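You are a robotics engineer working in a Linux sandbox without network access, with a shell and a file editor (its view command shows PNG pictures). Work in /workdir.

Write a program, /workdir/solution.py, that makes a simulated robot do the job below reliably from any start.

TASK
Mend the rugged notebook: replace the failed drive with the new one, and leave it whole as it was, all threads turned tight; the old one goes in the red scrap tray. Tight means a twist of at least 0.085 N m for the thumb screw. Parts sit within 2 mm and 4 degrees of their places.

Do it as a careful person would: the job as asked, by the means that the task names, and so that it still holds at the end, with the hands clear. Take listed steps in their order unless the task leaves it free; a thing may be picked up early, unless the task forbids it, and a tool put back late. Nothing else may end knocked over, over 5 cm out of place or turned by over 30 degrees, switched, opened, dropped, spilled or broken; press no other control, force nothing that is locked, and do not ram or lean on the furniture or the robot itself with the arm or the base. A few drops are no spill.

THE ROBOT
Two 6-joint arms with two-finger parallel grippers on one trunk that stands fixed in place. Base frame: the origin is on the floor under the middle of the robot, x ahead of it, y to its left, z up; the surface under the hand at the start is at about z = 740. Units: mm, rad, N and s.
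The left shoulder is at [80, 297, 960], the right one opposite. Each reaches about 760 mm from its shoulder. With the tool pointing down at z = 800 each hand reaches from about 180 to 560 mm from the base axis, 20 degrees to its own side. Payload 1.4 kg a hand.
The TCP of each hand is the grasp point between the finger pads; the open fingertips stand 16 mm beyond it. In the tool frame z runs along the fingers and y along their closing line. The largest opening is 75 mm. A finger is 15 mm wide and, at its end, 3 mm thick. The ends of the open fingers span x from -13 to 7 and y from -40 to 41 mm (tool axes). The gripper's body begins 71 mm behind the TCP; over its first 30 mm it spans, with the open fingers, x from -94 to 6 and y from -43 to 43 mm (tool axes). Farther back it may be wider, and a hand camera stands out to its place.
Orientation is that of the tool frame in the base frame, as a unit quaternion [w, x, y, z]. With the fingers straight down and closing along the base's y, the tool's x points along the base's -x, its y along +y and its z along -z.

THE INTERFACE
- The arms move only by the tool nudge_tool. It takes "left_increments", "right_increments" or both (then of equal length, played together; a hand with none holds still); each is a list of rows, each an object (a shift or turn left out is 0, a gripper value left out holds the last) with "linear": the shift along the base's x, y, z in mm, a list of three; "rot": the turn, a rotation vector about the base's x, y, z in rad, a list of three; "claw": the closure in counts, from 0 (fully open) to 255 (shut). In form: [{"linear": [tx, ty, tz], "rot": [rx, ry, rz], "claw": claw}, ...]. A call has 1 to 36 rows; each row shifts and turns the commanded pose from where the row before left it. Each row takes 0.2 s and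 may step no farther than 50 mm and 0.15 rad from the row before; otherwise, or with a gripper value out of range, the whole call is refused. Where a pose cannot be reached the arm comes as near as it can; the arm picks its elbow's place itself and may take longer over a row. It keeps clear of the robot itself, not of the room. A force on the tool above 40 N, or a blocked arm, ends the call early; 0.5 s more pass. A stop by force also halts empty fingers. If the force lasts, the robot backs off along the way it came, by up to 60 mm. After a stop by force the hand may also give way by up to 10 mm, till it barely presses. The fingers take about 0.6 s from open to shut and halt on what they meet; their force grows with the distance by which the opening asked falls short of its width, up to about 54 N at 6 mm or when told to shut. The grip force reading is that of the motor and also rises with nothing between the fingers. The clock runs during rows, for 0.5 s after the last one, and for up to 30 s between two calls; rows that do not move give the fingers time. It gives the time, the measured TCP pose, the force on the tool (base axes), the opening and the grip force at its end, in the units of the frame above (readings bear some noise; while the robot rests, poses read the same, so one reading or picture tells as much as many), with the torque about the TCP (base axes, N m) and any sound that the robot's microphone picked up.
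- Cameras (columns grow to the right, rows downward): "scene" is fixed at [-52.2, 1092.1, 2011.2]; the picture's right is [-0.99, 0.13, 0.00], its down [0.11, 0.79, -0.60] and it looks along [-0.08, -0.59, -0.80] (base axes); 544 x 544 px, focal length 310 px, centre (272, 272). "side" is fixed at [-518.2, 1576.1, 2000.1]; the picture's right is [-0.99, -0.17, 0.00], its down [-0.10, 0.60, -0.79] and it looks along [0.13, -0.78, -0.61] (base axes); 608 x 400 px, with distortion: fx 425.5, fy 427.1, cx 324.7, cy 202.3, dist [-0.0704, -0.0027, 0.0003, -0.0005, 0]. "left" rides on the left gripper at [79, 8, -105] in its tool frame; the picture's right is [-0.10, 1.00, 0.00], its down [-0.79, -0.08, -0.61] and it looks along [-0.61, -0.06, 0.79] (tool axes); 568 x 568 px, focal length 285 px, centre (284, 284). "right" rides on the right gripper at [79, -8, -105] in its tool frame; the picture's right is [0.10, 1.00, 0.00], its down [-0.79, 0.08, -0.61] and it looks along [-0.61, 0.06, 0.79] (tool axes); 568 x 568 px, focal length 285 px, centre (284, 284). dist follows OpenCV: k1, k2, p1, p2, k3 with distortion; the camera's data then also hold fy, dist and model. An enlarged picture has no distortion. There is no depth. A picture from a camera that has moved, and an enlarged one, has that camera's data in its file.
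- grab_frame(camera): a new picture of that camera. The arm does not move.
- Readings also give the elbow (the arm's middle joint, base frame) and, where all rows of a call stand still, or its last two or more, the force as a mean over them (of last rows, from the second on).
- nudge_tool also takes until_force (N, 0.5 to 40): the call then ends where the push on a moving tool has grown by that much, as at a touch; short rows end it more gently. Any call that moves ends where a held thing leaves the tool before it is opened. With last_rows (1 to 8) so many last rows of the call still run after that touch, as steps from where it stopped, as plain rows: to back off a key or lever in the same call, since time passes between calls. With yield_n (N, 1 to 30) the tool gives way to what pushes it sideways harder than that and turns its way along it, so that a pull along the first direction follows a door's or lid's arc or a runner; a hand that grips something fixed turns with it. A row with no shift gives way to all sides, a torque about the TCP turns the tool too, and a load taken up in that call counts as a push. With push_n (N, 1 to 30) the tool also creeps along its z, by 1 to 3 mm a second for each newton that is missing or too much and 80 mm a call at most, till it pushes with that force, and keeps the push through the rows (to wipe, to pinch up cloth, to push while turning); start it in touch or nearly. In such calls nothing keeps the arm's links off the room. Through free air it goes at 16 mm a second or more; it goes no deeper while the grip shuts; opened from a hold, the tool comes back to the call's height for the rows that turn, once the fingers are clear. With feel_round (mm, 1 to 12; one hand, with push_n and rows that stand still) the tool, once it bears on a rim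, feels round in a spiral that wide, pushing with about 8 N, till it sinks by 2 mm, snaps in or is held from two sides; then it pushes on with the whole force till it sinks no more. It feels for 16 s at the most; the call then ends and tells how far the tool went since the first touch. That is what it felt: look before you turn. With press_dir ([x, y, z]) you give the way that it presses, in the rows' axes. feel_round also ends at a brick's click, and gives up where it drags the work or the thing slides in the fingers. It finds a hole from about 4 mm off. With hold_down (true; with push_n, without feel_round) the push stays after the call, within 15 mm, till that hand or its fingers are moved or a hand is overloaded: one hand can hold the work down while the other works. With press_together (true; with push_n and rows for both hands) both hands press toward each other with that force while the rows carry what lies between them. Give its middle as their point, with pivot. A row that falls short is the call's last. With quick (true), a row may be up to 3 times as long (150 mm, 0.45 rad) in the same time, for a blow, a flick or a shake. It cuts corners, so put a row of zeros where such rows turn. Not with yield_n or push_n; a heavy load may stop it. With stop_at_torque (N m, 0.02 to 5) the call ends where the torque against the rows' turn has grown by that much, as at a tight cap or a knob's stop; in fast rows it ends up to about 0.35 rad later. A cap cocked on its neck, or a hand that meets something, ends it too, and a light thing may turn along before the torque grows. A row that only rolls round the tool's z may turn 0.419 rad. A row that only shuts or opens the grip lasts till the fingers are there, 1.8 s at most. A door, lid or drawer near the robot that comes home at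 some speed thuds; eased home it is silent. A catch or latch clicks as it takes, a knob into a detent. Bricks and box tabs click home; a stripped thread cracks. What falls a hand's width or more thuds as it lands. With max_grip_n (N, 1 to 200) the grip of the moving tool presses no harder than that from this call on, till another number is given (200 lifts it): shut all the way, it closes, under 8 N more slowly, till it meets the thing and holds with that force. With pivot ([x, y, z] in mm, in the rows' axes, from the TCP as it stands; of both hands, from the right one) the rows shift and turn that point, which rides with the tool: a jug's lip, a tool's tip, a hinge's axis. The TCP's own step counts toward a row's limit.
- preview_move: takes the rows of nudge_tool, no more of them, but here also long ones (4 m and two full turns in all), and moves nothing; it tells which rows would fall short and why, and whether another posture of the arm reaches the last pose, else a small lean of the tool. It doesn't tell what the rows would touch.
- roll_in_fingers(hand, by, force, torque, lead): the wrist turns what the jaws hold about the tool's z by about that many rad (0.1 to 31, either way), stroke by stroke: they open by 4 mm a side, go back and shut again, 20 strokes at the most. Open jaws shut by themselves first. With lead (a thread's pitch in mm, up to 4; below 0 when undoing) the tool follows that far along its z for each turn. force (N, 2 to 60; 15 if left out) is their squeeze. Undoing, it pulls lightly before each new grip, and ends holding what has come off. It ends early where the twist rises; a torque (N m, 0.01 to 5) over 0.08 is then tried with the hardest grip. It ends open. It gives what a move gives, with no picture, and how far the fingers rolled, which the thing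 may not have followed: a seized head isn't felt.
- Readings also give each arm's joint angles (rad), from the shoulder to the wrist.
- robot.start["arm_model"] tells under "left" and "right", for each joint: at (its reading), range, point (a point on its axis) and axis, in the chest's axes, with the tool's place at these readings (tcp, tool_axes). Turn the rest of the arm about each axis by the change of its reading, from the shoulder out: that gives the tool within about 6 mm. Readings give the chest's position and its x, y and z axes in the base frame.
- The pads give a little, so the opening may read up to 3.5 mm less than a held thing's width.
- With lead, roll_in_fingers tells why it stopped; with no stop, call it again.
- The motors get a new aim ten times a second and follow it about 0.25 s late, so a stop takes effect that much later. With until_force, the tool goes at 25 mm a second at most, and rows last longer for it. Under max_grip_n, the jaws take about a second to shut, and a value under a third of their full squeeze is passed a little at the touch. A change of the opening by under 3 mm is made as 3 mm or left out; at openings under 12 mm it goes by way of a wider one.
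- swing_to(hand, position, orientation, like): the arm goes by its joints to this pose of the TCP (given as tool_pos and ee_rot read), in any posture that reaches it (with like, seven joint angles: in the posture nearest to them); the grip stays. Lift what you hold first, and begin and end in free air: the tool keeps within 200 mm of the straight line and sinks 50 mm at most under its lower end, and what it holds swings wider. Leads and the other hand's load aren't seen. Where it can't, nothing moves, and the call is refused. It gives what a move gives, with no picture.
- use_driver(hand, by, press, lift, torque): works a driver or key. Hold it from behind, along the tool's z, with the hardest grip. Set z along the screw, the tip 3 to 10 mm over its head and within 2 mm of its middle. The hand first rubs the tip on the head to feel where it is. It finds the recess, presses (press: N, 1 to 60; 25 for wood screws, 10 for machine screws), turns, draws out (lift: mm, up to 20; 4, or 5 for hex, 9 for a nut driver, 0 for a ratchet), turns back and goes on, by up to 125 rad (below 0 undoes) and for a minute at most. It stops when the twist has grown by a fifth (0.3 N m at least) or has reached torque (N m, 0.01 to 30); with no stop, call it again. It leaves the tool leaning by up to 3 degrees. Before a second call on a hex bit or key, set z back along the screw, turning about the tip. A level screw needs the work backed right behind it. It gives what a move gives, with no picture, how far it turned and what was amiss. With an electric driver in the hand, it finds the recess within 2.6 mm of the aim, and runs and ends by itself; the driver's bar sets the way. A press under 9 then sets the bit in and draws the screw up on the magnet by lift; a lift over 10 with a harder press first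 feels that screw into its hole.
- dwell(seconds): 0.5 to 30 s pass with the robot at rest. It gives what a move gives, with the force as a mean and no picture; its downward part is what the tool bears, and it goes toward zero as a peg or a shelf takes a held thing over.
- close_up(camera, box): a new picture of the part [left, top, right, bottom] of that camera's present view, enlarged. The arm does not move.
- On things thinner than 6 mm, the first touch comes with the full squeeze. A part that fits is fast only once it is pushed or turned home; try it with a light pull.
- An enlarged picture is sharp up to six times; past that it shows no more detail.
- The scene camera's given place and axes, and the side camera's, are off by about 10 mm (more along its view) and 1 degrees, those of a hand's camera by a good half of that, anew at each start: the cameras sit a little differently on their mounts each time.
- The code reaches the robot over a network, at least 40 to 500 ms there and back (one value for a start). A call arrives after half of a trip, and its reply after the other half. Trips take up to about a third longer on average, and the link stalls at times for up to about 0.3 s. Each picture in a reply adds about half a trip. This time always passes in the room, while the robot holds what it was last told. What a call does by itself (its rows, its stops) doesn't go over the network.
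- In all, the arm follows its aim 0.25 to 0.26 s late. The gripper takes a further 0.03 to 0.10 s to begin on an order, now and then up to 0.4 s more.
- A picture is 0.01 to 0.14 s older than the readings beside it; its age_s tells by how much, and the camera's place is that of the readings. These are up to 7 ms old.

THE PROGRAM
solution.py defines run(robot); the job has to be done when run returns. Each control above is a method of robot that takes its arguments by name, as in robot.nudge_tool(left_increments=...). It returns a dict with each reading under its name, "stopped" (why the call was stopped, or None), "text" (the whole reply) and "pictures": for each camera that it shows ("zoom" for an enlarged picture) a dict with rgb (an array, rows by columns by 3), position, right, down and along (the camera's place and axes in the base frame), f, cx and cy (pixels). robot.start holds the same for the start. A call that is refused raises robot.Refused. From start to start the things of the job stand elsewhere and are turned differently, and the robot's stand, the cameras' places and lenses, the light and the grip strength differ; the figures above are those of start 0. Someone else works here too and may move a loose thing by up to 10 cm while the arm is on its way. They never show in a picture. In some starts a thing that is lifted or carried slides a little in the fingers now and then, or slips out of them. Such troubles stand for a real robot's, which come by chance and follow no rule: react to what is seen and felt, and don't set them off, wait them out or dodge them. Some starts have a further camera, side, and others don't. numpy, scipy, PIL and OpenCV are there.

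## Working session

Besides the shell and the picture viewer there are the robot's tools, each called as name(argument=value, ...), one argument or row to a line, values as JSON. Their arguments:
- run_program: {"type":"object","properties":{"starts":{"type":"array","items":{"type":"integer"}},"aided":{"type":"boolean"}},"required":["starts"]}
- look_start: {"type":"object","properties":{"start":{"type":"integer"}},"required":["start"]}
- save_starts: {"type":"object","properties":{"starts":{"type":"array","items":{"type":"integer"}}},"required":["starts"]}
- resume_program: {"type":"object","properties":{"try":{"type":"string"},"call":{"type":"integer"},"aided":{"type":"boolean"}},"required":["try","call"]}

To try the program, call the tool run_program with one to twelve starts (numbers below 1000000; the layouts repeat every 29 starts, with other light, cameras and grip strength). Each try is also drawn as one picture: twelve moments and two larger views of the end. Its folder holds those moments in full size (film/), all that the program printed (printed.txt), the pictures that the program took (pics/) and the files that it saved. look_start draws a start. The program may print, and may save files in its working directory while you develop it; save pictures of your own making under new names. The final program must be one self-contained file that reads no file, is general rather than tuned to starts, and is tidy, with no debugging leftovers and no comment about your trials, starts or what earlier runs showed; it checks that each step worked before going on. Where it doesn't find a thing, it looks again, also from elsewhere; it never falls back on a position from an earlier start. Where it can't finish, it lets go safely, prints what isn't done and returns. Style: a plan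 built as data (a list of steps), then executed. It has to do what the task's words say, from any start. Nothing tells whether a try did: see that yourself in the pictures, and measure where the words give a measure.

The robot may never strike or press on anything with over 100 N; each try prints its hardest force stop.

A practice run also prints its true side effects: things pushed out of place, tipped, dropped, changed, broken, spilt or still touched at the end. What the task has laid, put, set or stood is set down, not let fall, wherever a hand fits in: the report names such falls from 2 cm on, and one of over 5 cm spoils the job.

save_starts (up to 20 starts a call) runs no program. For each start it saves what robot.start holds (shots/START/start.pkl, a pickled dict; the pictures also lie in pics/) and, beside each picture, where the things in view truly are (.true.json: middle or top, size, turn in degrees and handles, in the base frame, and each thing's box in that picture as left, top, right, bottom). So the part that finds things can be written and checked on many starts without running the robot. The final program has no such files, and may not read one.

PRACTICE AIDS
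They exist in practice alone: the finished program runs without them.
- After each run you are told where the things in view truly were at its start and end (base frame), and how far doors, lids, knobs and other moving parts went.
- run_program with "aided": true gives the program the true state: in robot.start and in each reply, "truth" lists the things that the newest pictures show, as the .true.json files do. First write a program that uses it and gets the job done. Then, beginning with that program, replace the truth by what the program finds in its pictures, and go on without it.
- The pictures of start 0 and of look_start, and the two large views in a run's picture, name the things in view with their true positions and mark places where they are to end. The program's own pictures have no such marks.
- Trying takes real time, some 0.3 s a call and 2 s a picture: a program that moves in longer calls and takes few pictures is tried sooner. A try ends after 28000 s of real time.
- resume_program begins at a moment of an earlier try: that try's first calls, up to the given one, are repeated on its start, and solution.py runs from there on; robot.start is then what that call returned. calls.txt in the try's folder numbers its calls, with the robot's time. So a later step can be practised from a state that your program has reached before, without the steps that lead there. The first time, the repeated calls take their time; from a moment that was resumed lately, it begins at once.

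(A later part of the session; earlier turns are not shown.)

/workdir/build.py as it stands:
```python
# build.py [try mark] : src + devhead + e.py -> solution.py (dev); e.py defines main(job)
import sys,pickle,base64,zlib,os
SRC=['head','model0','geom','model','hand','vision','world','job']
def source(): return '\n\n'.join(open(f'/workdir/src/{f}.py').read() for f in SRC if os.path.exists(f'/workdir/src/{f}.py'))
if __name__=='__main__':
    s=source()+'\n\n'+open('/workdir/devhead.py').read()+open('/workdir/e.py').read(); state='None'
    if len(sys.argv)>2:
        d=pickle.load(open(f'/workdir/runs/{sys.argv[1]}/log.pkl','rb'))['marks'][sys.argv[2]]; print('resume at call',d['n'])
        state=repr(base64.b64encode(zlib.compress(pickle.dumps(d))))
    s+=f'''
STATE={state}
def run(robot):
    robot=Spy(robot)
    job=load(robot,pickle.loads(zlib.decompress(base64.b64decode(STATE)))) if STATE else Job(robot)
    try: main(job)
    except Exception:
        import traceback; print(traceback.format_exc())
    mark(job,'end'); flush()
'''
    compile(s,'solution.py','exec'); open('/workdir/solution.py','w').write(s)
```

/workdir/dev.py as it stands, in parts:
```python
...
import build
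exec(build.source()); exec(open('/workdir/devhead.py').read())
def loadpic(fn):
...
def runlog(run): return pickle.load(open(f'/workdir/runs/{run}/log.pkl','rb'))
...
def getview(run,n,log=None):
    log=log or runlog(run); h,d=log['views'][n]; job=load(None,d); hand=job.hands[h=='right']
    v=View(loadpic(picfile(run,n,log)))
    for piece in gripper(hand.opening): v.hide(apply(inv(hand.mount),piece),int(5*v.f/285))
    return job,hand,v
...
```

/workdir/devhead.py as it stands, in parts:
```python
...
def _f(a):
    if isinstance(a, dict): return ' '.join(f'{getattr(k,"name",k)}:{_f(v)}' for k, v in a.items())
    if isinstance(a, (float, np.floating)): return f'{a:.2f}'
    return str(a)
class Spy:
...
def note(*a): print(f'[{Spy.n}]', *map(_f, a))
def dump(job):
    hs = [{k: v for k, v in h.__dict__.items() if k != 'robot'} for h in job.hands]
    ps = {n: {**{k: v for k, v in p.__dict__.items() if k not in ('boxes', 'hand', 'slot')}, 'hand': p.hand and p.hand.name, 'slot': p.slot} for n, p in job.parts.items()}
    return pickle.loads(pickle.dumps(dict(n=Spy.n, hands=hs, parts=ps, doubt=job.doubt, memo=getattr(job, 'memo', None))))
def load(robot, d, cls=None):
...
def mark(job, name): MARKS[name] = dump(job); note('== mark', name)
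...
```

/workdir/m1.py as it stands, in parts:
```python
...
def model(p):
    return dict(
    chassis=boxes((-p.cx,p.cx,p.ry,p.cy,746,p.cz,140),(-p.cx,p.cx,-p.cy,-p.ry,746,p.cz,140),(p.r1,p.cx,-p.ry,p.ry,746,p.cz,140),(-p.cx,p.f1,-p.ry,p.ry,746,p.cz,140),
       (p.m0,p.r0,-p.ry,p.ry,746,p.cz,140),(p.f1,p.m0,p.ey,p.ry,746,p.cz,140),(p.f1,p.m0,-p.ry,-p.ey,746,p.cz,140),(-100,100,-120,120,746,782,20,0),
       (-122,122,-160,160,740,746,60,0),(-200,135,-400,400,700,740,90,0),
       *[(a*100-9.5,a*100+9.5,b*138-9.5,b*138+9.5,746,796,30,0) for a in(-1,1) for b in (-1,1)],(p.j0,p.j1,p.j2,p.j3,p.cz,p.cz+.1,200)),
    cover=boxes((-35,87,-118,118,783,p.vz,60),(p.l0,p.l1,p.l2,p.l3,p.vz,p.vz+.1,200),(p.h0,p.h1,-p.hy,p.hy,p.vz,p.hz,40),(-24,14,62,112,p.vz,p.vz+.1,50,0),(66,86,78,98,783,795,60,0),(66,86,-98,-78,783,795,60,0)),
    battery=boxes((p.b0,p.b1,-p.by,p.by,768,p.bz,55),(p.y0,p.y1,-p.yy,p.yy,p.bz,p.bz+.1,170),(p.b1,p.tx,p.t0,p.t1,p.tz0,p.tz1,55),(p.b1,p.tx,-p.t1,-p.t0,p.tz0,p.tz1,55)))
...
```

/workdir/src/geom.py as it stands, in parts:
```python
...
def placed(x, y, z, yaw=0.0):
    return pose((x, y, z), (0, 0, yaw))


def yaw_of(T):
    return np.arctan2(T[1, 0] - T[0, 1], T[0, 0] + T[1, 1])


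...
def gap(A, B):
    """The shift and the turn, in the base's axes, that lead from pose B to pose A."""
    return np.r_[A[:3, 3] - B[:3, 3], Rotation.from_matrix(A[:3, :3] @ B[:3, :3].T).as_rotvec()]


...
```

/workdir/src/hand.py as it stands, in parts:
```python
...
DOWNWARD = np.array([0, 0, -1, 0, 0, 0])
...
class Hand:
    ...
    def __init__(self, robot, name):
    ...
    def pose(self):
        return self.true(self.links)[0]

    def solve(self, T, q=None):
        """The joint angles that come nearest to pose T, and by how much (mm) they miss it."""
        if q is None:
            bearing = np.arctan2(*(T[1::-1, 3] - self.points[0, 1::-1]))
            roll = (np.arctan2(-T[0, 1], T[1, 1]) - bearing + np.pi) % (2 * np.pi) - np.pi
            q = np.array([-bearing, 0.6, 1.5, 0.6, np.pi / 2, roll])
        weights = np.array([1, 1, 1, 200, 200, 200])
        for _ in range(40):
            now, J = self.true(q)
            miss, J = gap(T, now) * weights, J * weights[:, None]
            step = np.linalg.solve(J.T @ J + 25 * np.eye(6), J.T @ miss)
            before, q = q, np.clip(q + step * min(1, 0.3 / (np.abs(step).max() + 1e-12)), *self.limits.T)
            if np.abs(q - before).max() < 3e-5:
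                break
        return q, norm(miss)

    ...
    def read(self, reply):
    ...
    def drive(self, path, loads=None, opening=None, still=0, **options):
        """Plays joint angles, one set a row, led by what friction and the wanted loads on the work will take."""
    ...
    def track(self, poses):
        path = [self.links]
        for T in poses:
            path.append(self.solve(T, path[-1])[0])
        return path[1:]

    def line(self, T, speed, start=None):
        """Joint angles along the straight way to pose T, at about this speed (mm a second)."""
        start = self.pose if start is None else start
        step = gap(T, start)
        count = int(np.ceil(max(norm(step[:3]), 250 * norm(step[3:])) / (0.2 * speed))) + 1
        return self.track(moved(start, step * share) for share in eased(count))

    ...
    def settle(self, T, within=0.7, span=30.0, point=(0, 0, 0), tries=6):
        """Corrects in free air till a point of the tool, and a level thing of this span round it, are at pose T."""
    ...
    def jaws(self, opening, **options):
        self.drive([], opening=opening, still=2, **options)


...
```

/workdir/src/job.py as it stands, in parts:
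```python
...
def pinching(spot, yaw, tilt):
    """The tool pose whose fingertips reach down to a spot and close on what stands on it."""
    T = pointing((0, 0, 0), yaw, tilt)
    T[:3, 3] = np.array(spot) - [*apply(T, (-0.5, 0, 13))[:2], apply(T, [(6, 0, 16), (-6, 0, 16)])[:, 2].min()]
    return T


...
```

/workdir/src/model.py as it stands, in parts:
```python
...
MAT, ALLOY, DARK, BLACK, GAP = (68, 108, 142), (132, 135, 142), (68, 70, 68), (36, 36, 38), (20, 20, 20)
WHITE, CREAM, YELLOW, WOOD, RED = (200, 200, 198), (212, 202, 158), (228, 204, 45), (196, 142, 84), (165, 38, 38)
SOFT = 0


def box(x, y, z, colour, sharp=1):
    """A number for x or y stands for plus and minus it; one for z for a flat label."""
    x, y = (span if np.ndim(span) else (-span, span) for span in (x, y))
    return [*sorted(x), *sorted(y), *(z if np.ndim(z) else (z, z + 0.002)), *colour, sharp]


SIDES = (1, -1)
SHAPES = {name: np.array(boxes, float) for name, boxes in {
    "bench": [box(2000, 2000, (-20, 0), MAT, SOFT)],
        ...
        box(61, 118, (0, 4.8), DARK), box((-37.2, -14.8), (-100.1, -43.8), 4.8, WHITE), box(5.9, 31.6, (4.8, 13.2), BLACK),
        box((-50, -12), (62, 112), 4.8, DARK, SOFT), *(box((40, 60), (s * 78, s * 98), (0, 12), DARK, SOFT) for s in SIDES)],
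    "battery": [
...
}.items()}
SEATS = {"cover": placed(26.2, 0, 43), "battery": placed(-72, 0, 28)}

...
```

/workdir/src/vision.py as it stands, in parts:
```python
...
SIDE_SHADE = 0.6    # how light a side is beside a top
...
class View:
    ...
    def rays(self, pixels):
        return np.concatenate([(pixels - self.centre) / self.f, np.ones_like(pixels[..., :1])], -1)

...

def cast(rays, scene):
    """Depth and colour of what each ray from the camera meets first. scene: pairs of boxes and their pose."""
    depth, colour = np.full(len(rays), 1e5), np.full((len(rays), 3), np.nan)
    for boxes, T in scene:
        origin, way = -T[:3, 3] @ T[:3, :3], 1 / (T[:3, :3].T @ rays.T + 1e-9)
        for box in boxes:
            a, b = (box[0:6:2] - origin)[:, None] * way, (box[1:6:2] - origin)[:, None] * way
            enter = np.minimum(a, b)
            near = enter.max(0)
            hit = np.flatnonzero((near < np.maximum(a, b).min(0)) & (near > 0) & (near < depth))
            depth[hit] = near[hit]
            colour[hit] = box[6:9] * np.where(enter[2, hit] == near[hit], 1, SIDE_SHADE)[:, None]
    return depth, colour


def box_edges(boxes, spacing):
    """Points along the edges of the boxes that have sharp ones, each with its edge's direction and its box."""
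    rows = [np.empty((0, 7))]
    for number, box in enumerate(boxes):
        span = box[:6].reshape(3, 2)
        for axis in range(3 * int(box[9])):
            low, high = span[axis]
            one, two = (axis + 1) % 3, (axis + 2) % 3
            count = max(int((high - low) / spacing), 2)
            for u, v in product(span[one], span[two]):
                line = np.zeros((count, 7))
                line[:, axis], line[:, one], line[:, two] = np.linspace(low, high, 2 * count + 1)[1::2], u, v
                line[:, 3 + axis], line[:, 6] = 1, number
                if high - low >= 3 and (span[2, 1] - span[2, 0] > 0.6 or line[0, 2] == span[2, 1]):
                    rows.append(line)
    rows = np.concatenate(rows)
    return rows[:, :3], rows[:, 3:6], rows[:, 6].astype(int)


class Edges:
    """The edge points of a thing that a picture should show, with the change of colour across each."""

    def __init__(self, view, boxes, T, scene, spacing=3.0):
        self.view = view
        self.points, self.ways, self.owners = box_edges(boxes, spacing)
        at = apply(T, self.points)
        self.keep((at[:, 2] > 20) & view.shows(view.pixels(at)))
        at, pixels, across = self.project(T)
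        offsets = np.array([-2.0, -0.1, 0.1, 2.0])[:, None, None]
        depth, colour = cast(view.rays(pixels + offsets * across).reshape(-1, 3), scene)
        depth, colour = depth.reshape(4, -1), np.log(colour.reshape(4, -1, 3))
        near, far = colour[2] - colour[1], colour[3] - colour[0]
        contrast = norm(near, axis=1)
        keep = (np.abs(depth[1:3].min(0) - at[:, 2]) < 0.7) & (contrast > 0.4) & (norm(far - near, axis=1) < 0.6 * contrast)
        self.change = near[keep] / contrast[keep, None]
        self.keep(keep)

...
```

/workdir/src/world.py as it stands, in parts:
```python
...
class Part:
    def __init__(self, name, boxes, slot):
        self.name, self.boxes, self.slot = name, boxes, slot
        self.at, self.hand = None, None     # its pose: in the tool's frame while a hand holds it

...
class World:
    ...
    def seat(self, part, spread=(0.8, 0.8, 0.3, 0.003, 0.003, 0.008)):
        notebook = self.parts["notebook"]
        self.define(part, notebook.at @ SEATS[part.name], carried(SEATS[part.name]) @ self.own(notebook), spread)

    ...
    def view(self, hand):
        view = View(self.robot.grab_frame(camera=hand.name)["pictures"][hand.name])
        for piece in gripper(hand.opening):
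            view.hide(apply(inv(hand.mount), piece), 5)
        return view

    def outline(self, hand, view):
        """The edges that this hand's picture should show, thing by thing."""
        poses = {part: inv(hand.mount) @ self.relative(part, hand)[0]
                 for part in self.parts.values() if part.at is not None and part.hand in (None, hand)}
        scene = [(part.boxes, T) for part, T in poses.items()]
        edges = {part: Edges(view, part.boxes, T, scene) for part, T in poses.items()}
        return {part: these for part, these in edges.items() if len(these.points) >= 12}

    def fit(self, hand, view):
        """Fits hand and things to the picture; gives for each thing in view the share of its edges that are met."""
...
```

resume_program(
  try="017_start1",
  call=157,
  aided=true,
)

```text
start 1: the program ran to its end; ended at 574 s after 76 calls; force stops 0; side effects: none; picture: runs/018_start1/film.png
truly, at the start (base frame, mm): service cover middle [461.0, 165.0, 789.0], turned -90.0 degrees; drive middle [290.0, -130.0, 750.0], turned -110.0 degrees; clip-in battery middle [373.0, 165.0, 782.0], turned -90.0 degrees; thumb screw middle [511.0, 253.0, 786.0], turned -90.0 degrees; thumb screw middle [511.0, 77.0, 786.0], turned -90.0 degrees; red scrap tray top [548.0, -148.0, 744.0], turned -107.0 degrees; rugged notebook middle [435.0, 165.0, 771.0], turned -90.0 degrees; screw block middle [410.0, -100.0, 748.0], turned -90.0 degrees; steel thumb nut middle [281.0, -365.0, 757.0], turned 90.0 degrees; cooler clip middle [329.0, -365.0, 762.0], turned -90.0 degrees; red scrap tray middle [548.0, -148.0, 752.0], turned -107.0 degrees; notebook leaflet middle [678.0, 206.0, 873.0], turned -90.0 degrees; cooler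 clip middle [329.0, -410.0, 762.0], turned -90.0 degrees
truly, at the end (base frame, mm): service cover middle [461.0, 165.0, 789.0], turned -90.0 degrees; drive middle [290.0, -130.0, 750.0], turned -110.0 degrees; clip-in battery middle [313.0, 466.0, 754.0], turned -81.0 degrees; thumb screw middle [512.0, 253.0, 786.0], turned -86.0 degrees; thumb screw middle [511.0, 77.0, 786.0], turned -90.0 degrees; red scrap tray top [548.0, -148.0, 744.0], turned -107.0 degrees; rugged notebook middle [435.0, 165.0, 771.0], turned -90.0 degrees; notebook leaflet middle [678.0, 206.0, 873.0], turned -90.0 degrees; steel thumb nut middle [281.0, -365.0, 757.0], turned 90.0 degrees; cooler clip middle [329.0, -365.0, 762.0], turned -90.0 degrees; steel thumb nut middle [281.0, -411.0, 757.0], turned 90.0 degrees; cooler clip middle [329.0, -410.0, 762.0], turned -90.0 degrees; steel thumb nut middle [281.0, -457.0, 757.0], turned 90.0 degrees; parts block middle [305.0, -435.0, 746.0], turned -90.0 degrees; beeper middle [329.0, -455.0, 754.0], turned -90.0 degrees; steel thumb nut middle [281.0, -503.0, 757.0], turned 90.0 degrees
[161] 0 [-2.23  0.67 -1.82] [-0.05  0.1  -2.54] 12.90 0.08 [(790.0, 133.0, 0)]
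[161] == mark s0
[166] 1 [-0.08 -0.38 -0.79] [-0.2   1.98 -1.58] 12.90 0.09 [(790.0, -39.0, 0)]
[166] == mark s1
[171] 2 [ 0.06 -1.87  1.1 ] [0.25 2.06 0.62] 12.90 0.03 [(790.0, 152.0, 0)]
[171] == mark s2
[176] 3 [0.76 0.69 0.54] [-0.07  1.58 -0.32] 12.80 0.05 [(789.0, -17.0, 0)]
[176] == mark s3
[181] 4 [0.11 0.21 0.38] [ 0.21  1.21 -0.23] 12.90 0.03 [(789.0, 170.0, 0)]
[181] == mark s4
[186] 5 [-0.12  0.7   1.38] [0.47 0.61 0.82] 12.90 0.04 [(789.0, -1.0, 0)]
[186] == mark s5
[191] 6 [ 0.84 -1.15 -0.57] [-0.05  1.98 -1.13] 12.90 0.01 [(788.0, -169.0, 0)]
[191] == mark s6
[196] 7 [ 0.26 -0.85 -0.13] [ 0.44  1.09 -0.73] 12.90 0.03 [(788.0, 18.0, 0)]
[196] == mark s7
[201] 8 [-1.23  0.24 -0.17] [ 0.25  1.1  -0.26] 12.90 0.06 [(788.0, -153.0, 0)]
[201] == mark s8
[206] 9 [ 0.48  0.79 -0.18] [ 0.01  0.79 -0.53] 12.90 0.02 [(787.0, 39.0, 0)]
[206] == mark s9
[211] 10 [ 0.32 -0.27  0.13] [ 0.46  0.79 -0.64] 12.90 0.03 [(787.0, -133.0, 0)]
[211] == mark s10
[216] 11 [ 0.41 -0.17  1.88] [0.33 0.69 0.41] 12.90 0.07 [(787.0, 56.0, 0)]
[216] == mark s11
[221] 12 [-0.35  0.81  0.67] [ 0.03  2.67 -1.28] 12.80 0.05 [(786.0, -83.0, 0)]
[221] == mark s12
[226] 13 [-0.15 -1.17 -0.62] [-0.05  2.08 -0.82] 12.90 0.04 [(786.0, -85.0, 0)]
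[226] == mark s13
[231] 14 [ 0.68 -0.37 -0.1 ] [ 0.63  2.21 -0.8 ] 12.90 0.03 [(786.0, -86.0, 0)]
[231] == mark s14
[233] == mark end
```

```bash
cd /workdir && grep -v mark runs/018_start1/printed.txt | cut -c1-200 | head -6
```

```text
[161] 0 [-2.23  0.67 -1.82] [-0.05  0.1  -2.54] 12.90 0.08 [(790.0, 133.0, 0)]
[166] 1 [-0.08 -0.38 -0.79] [-0.2   1.98 -1.58] 12.90 0.09 [(790.0, -39.0, 0)]
[171] 2 [ 0.06 -1.87  1.1 ] [0.25 2.06 0.62] 12.90 0.03 [(790.0, 152.0, 0)]
[176] 3 [0.76 0.69 0.54] [-0.07  1.58 -0.32] 12.80 0.05 [(789.0, -17.0, 0)]
[181] 4 [0.11 0.21 0.38] [ 0.21  1.21 -0.23] 12.90 0.03 [(789.0, 170.0, 0)]
[186] 5 [-0.12  0.7   1.38] [0.47 0.61 0.82] 12.90 0.04 [(789.0, -1.0, 0)]
```

```bash
cd /workdir && cat > e.py <<'E'
DEG=np.array([1,1,1,57.3,57.3,57.3])
def truth(r,name): return [(t['centre'][2],t['yaw'],t['tilt']) for t in r.get('truth',[]) if t['name']==name][:1]
def main(job):
    L,R=job.hands; P=job.parts
    G=lambda yaw,h=0: P['notebook'].at@pinching((76,88,47.8+h),yaw,.25)
    def arc(a,b,h0,h1,F=None,hop=0,step=.14,still=1,**kw):
        n=int(abs(a-b)/step)+1; return L.drive(L.track(G(a+(b-a)*s,h0+(h1-h0)*s+hop*np.sin(np.pi*s)**.5) for s in np.linspace(0,1,n+1)[1:]*.99999),None if F is None else [DOWNWARD*F]*n,still=still,**kw)
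    y=1.4; h=1
    for N in (15,25,35,54):
        L.jaws(26); arc(y,1.2,h,h,hop=3); L.settle(G(1.2,h),1); y=1.2; L.jaws(0,max_grip_n=N if N<54 else 200); g=Spy.log[-1][3]['left_grasp_force']
        out=[]
        for k in range(6):
            arc(y,y-.06,h,h,0,step=.031,still=0); y-=.06; out.append((round(L.torque[2],2),round(gap(L.pose,G(y,h))[5]*1e3)))
        arc(y,y-.3,h,h,0,step=.101,still=0); y-=.3; out.append((round(L.torque[2],2),round(gap(L.pose,G(y,h))[5]*1e3)))
        L.drive([],still=5); out.append((round(L.torque[2],2),round(gap(L.pose,G(y,h))[5]*1e3)))
        job.view(L); note(N,g,L.opening,[(float(a),b) for a,b in out],truth(Spy.log[-1][3],'thumb screw'))
        mark(job,f'n{N}')
E
python3 build.py 018_start1 end
```

```text
resume at call 233
```

resume_program(
  try="018_start1",
  call=233,
  aided=true,
)

```text
start 1: the program ran to its end; ended at 630 s after 48 calls; force stops 0; side effects: wl cover screw is still touched; picture: runs/019_start1/film.png
truly, at the start (base frame, mm): service cover middle [461.0, 165.0, 789.0], turned -90.0 degrees; drive middle [290.0, -130.0, 750.0], turned -110.0 degrees; clip-in battery middle [373.0, 165.0, 782.0], turned -90.0 degrees; thumb screw middle [511.0, 253.0, 786.0], turned -90.0 degrees; thumb screw middle [511.0, 77.0, 786.0], turned -90.0 degrees; red scrap tray top [548.0, -148.0, 744.0], turned -107.0 degrees; rugged notebook middle [435.0, 165.0, 771.0], turned -90.0 degrees; screw block middle [410.0, -100.0, 748.0], turned -90.0 degrees; steel thumb nut middle [281.0, -365.0, 757.0], turned 90.0 degrees; cooler clip middle [329.0, -365.0, 762.0], turned -90.0 degrees; red scrap tray middle [548.0, -148.0, 752.0], turned -107.0 degrees; notebook leaflet middle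 [678.0, 206.0, 873.0], turned -90.0 degrees; cooler clip middle [329.0, -410.0, 762.0], turned -90.0 degrees
truly, at the end (base frame, mm): service cover middle [461.0, 165.0, 789.0], turned -90.0 degrees; drive middle [290.0, -130.0, 750.0], turned -110.0 degrees; clip-in battery middle [313.0, 466.0, 754.0], turned -81.0 degrees; thumb screw middle [512.0, 253.0, 786.0], turned -113.0 degrees; thumb screw middle [511.0, 77.0, 786.0], turned -90.0 degrees; red scrap tray top [548.0, -148.0, 744.0], turned -107.0 degrees; rugged notebook middle [435.0, 165.0, 771.0], turned -90.0 degrees; notebook leaflet middle [678.0, 206.0, 873.0], turned -90.0 degrees; steel thumb nut middle [281.0, -365.0, 757.0], turned 90.0 degrees; cooler clip middle [329.0, -365.0, 762.0], turned -90.0 degrees; steel thumb nut middle [281.0, -411.0, 757.0], turned 90.0 degrees; cooler clip middle [329.0, -410.0, 762.0], turned -90.0 degrees; steel thumb nut middle [281.0, -457.0, 757.0], turned 90.0 degrees; parts block middle [305.0, -435.0, 746.0], turned -90.0 degrees; beeper middle [329.0, -455.0, 754.0], turned -90.0 degrees; steel thumb nut middle [281.0, -503.0, 757.0], turned 90.0 degrees
[245] 15 10.60 12.90 [(0.06, 4), (0.13, 2), (0.04, 10), (0.06, 5), (0.09, 4), (0.14, 5), (0.11, 3), (0.08, 3)] [(786.0, -86.0, 0)]
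[245] == mark n15
[257] 25 16.80 12.80 [(0.19, 12), (0.2, 13), (0.08, 4), (0.08, 2), (0.05, 4), (0.1, 9), (0.17, 14), (0.13, 14)] [(786.0, -92.0, 0)]
[257] == mark n25
[269] 35 28.00 12.60 [(0.14, 10), (0.17, 13), (0.17, 16), (0.16, 19), (0.12, 14), (0.13, 9), (0.22, 15), (0.12, 12)] [(786.0, -96.0, 0)]
[269] == mark n35
[281] 54 53.20 12.20 [(0.21, 24), (0.22, 20), (0.21, 20), (0.23, 25), (0.18, 25), (0.29, 31), (0.18, 16), (0.13, 10)] [(786.0, -113.0, 0)]
[281] == mark n54
[281] == mark end
```

```bash
cd /workdir && cat > e.py <<'E'
DEG=np.array([1,1,1,57.3,57.3,57.3])
def truth(r,name): return [(t['centre'][2],t['yaw'],t['tilt']) for t in r.get('truth',[]) if t['name']==name][:1]
def main(job):
    L,R=job.hands; P=job.parts
    G=lambda yaw,h=0: P['notebook'].at@pinching((76,88,47.8+h),yaw,.25)
    def arc(a,b,h0,h1,F=None,hop=0,step=.14,still=1,**kw):
        n=int(abs(a-b)/step)+1; return L.drive(L.track(G(a+(b-a)*s,h0+(h1-h0)*s+hop*np.sin(np.pi*s)**.5) for s in np.linspace(0,1,n+1)[1:]*.99999),None if F is None else [DOWNWARD*F]*n,still=still,**kw)
    yaw=lambda: yaw_of(inv(G(0))[:3,:3]@L.pose[:3,:3]) if 0 else np.arctan2(-L.pose[0,1],L.pose[1,1])-yaw_of(P['notebook'].at)
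    y=1.4; h=1
    for thr,step in ((.05,.03),(.08,.03),(.11,.03),(.14,.03),(.18,.03),(.22,.03),(.3,.03),(3,.14),(3,.14)):
        L.jaws(26); arc(yaw(),1.2,h,h,hop=3); L.settle(G(1.2,h),1); L.jaws(0,max_grip_n=200); y0=yaw()
        s=arc(1.2,1.2-step*20,h,h,0,step=step,still=0,stop_at_torque=thr)
        job.view(L); note(thr,'turned',(y0-yaw())*57.3,L.torque[2],truth(Spy.log[-1][3],'thumb screw'))
E
python3 build.py 019_start1 n15
```

```text
resume at call 245
```

resume_program(
  try="019_start1",
  call=245,
  aided=true,
)

```text
start 1: the program ran to its end; ended at 667 s after 60 calls; force stops 0; side effects: wl cover screw is still touched; picture: runs/020_start1/film.png
truly, at the start (base frame, mm): service cover middle [461.0, 165.0, 789.0], turned -90.0 degrees; drive middle [290.0, -130.0, 750.0], turned -110.0 degrees; clip-in battery middle [373.0, 165.0, 782.0], turned -90.0 degrees; thumb screw middle [511.0, 253.0, 786.0], turned -90.0 degrees; thumb screw middle [511.0, 77.0, 786.0], turned -90.0 degrees; red scrap tray top [548.0, -148.0, 744.0], turned -107.0 degrees; rugged notebook middle [435.0, 165.0, 771.0], turned -90.0 degrees; screw block middle [410.0, -100.0, 748.0], turned -90.0 degrees; steel thumb nut middle [281.0, -365.0, 757.0], turned 90.0 degrees; cooler clip middle [329.0, -365.0, 762.0], turned -90.0 degrees; red scrap tray middle [548.0, -148.0, 752.0], turned -107.0 degrees; notebook leaflet middle [678.0, 206.0, 873.0], turned -90.0 degrees; cooler clip middle [329.0, -410.0, 762.0], turned -90.0 degrees
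truly, at the end (base frame, mm): service cover middle [461.0, 165.0, 789.0], turned -90.0 degrees; drive middle [290.0, -130.0, 750.0], turned -110.0 degrees; clip-in battery middle [313.0, 466.0, 754.0], turned -81.0 degrees; thumb screw middle [512.0, 253.0, 786.0], turned -123.0 degrees; thumb screw middle [511.0, 77.0, 786.0], turned -90.0 degrees; red scrap tray top [548.0, -148.0, 744.0], turned -107.0 degrees; rugged notebook middle [435.0, 165.0, 771.0], turned -90.0 degrees; notebook leaflet middle [678.0, 206.0, 873.0], turned -90.0 degrees; steel thumb nut middle [281.0, -365.0, 757.0], turned 90.0 degrees; cooler clip middle [329.0, -365.0, 762.0], turned -90.0 degrees; steel thumb nut middle [281.0, -411.0, 757.0], turned 90.0 degrees; cooler clip middle [329.0, -410.0, 762.0], turned -90.0 degrees; steel thumb nut middle [281.0, -457.0, 757.0], turned 90.0 degrees; parts block middle [305.0, -435.0, 746.0], turned -90.0 degrees; beeper middle [329.0, -455.0, 754.0], turned -90.0 degrees; steel thumb nut middle [281.0, -503.0, 757.0], turned 90.0 degrees
[249] STOP stopped in row 3 (left hand): the torque grew by the amount asked; the commanded pose is now the measured one
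[250] 0.05 turned 1.28 -0.05 [(786.0, -88.0, 0)]
[260] STOP stopped in row 3 (left hand): the torque grew by the amount asked; the commanded pose is now the measured one
[261] 0.08 turned 1.67 0.00 [(786.0, -90.0, 0)]
[265] STOP stopped in row 3 (left hand): the torque grew by the amount asked; the commanded pose is now the measured one
[266] 0.11 turned 1.40 0.02 [(786.0, -92.0, 0)]
[274] STOP stopped in row 3 (left hand): the torque grew by the amount asked; the commanded pose is now the measured one
[275] 0.14 turned 0.50 -0.01 [(786.0, -93.0, 0)]
[284] STOP stopped in row 3 (left hand): the torque grew by the amount asked; the commanded pose is now the measured one
[285] 0.18 turned 1.39 -0.04 [(786.0, -95.0, 0)]
[289] STOP stopped in row 3 (left hand): the torque grew by the amount asked; the commanded pose is now the measured one
[290] 0.22 turned 1.51 -0.03 [(786.0, -96.0, 0)]
[294] STOP stopped in row 16 (left hand): the torque grew by the amount asked; the commanded pose is now the measured one
[295] 0.30 turned 22.55 0.03 [(786.0, -113.0, 0)]
[300] 3 turned 159.20 0.26 [(786.0, -117.0, 0)]
[305] 3 turned 158.97 0.26 [(786.0, -123.0, 0)]
[305] == mark end
```

```bash
cd /workdir
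python3 - <<'E'
v=open('src/vision.py').read()
a=v.index('def cast('); b=v.index('class Edges')
v=v[:a]+'''def cast(rays, scene):
    """Depth and colour of what each ray from the camera meets first. scene: pairs of solids and their pose."""
    depth, colour = np.full(len(rays), 1e5), np.full((len(rays), 3), np.nan)
    for solids, T in scene:
        origin, ways = -T[:3, 3] @ T[:3, :3], T[:3, :3].T @ rays.T + 1e-9
        for solid in solids:
            a, b = (solid[0:6:2] - origin)[:, None] / ways, (solid[1:6:2] - origin)[:, None] / ways
            enter, leave = np.minimum(a, b), np.maximum(a, b)
            if solid[9] == ROUND:
                off, square = origin[:2] - (solid[0:4:2] + solid[1:4:2]) / 2, (ways[:2] ** 2).sum(0)
                nearest = -off @ ways[:2] / square
                half = np.sqrt(np.maximum(nearest ** 2 - (off @ off - (solid[1] - solid[0]) ** 2 / 4) / square, 0))
                enter[:2], leave[:2] = nearest - half, nearest + half
            near = enter.max(0)
            hit = np.flatnonzero((near < leave.min(0)) & (near > 0) & (near < depth))
            depth[hit] = near[hit]
            colour[hit] = solid[6:9] * np.where(enter[2, hit] == near[hit], 1, SIDE_SHADE)[:, None]
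    return depth, colour


def edge_points(solids, spacing=3.0):
    """Rows of points along the solids' sharp edges: the place, the edge's direction and the solid's number."""
    rows = []
    for number, solid in enumerate(solids):
        span, lines = solid[:6].reshape(3, 2), []
        if solid[9] == ROUND:
            radius = (solid[1] - solid[0]) / 2
            angles = np.linspace(0, 2 * np.pi, int(12 * radius / spacing), endpoint=False)
            out = np.c_[np.cos(angles), np.sin(angles), 0 * angles]
            lines = [np.c_[[*span[:2].mean(1), z] + radius * out, np.cross((0, 0, 1), out)] for z in span[2]]
        for axis in range(3 * int(solid[9] == SHARP)):
            (low, high), one, two = span[axis], (axis + 1) % 3, (axis + 2) % 3
            count = max(int((high - low) / spacing), 2)
            for u, v in product(span[one], span[two]) if high - low >= 3 else ():
                lines.append(np.zeros((count, 6)))
                lines[-1][:, [one, two, 3 + axis]] = u, v, 1
                lines[-1][:, axis] = np.linspace(low, high, 2 * count + 1)[1::2]
        rows += [np.c_[line, np.full(len(line), number)] for line in lines if np.ptp(span[2]) > 0.6 or line[0, 2] == span[2, 1]]
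    return np.concatenate(rows + [np.empty((0, 7))])


'''+v[b:]
v=v.replace('''    def __init__(self, view, boxes, T, scene, spacing=3.0):
        self.view = view
        self.points, self.ways, self.owners = box_edges(boxes, spacing)
''','''    def __init__(self, view, rows, T, scene):
        self.view, self.points, self.ways, self.owners = view, rows[:, :3], rows[:, 3:6], rows[:, 6]
''')
open('src/vision.py','w').write(v)
w=open('src/world.py').read()
w=w.replace("self.name, self.boxes, self.slot = name, boxes, slot","self.name, self.boxes, self.rows, self.slot = name, boxes, edge_points(boxes), slot")
w=w.replace("Edges(view, part.boxes, T, scene)","Edges(view, part.rows, T, scene)")
open('src/world.py','w').write(w)
m=open('src/model.py').read()
m=m.replace("SOFT = 0\n","STEEL, BEIGE = (175, 175, 175), (150, 138, 125)\nSOFT, SHARP, ROUND = 0, 1, 2\n")
m=m.replace("SIDES = (1, -1)\n",'''def disc(x, y, radius, z, colour):
    return box((x - radius, x + radius), (y - radius, y + radius), z, colour, ROUND)


SIDES = (1, -1)
''')
m=m.replace("*(box((40, 60), (s * 78, s * 98), (0, 12), DARK, SOFT) for s in SIDES)],","*(disc(50, s * 88, 8.5, 4.8, BEIGE) for s in SIDES)],\n    **{name: [disc(0, 0, 7, (0, 7.3), STEEL)] for name in (\"left screw\", \"right screw\")},")
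m=m.replace('''"battery": placed(-72, 0, 28)}''','''"battery": placed(-72, 0, 28),
         "left screw": placed(76.2, 88, 47.8), "right screw": placed(76.2, -88, 47.8)}''')
open('src/model.py','w').write(m)
d=open('devhead.py').read()
d=d.replace("('boxes', 'hand', 'slot')","('boxes', 'rows', 'hand', 'slot')")
open('devhead.py','w').write(d)
j=open('src/job.py').read()
j=j.replace("(-0.5, 0, 13)","(0.5, 0, 12.5)")
j+='''
    # -- screws

    def stroke(self, hand, seat):
        """The tilt, and the yaws from and to, with which the hand turns a screw farthest in one stroke."""
        bearing, best = hand.bearing(seat) - yaw_of(seat), (0,)
        for tilt in (0.25, 0.35, 0.45, 0.55, 0.65, 0.72):
            ends = []
            for way in SIDES:
                q, end = None, None
                for yaw in bearing + way * np.arange(0, 1.55, 0.1):
                    q, miss = hand.solve(seat @ pinching((0, 0, 0), yaw, tilt), q)
                    if miss > 0.2:
                        break
                    end = yaw
                ends.append(end)
            if None not in ends:
                best = max(best, (ends[0] - ends[1] - 1.5 * tilt, tilt, ends[1], ends[0]))
        return best[1:]
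'''
open('src/job.py','w').write(j)
h=open('src/hand.py').read()
h=h.replace("            bearing = np.arctan2(*(T[1::-1, 3] - self.points[0, 1::-1]))\n","            bearing = self.bearing(T)\n")
h=h.replace("    def solve(self","""    def bearing(self, T):
        return np.arctan2(*(T[1::-1, 3] - self.points[0, 1::-1]))

    def solve(self""")
open('src/hand.py','w').write(h)
E
cat > an.py <<'E'
exec(open("dev.py").read())
job=load(None,runlog('017_start1')['marks']['end']); h=job.hands[0]; h.error[:]=0
for x,y in ((511,77),(511,253),(611,303),(611,127),(561,27),(561,203),(561,220),(511,120)):
    t=time.time(); r=job.stroke(h,placed(x,y,788)); print(x,y,round(np.hypot(x-60,y-300)),np.array(r),round((r[2]-r[1])*57.3),round(time.time()-t,1))
for run in('016_start1','017_start1','018_start1'):
  L=runlog(run)
  for n in list(L['views'])[::3]:
    job,hand,v=getview(run,n,L)
    for s in('left screw','right screw'): job.seat(job.parts[s],(.2,.2,3,.005,.005,0))
    m=job.fit(hand,v); tr=[l[3] for l in L['log'] if l[0]==n][0]['truth']
    print(run,n,_f(m),gap(inv(job.parts['notebook'].at)@job.parts['left screw'].at,SEATS['left screw'])[:3],[t['centre'][2] for t in tr if t['name']=='thumb screw'][:1])
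E
python3 an.py
```

```text
511 77 503 [ 0.25 -1.96  1.04] 172 0.1
511 253 453 [ 0.25 -1.6   1.4 ] 172 0.1
611 303 551 [ 0.65 -1.29  1.31] 149 0.1
611 127 578 [ 0.72 -1.4   0.8 ] 126 0.1
561 27 571 [ 0.65 -1.6   0.6 ] 126 0.1
561 203 510 [ 0.25 -1.69  1.31] 172 0.1
561 220 507 [ 0.25 -1.66  1.34] 172 0.1
511 120 486 [ 0.25 -1.88  1.12] 172 0.1
016_start1 75 notebook:0.80 cover:0.53 battery:0.77 [ 0.  0. -0.] [787.0]
016_start1 87 notebook:0.78 cover:0.52 battery:0.72 [ 0.  0. -0.] [788.0]
016_start1 101 notebook:0.77 cover:0.43 battery:0.72 [ 0.  0. -0.] [789.0]
016_start1 111 notebook:0.81 cover:0.38 battery:0.72 [ 0.  0. -0.] [789.0]
016_start1 125 notebook:0.78 cover:0.48 battery:0.77 [ 0.  0. -0.] [790.0]
016_start1 135 notebook:0.82 cover:0.51 battery:0.73 [0. 0. 0.] [790.0]
017_start1 141 notebook:0.88 cover:0.44 left screw:0.23 battery:0.67 [-0.    0.    0.63] [791.0]
017_start1 151 notebook:0.90 cover:0.47 left screw:0.08 battery:0.67 [0.   0.03 7.15] [794.0]
018_start1 161 notebook:0.99 cover:0.97 left screw:0.62 [-0.   -0.02  4.18] [790.0]
018_start1 176 notebook:0.99 cover:0.98 left screw:0.79 [ 0.   -0.01  3.24] [789.0]
018_start1 191 notebook:0.99 cover:0.95 left screw:0.64 [-0.   -0.01  2.46] [788.0]
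018_start1 206 notebook:0.99 cover:0.98 left screw:0.71 [ 0.   -0.    1.41] [787.0]
018_start1 221 notebook:0.99 cover:0.98 left screw:0.64 [ 0.   -0.    0.62] [786.0]
```

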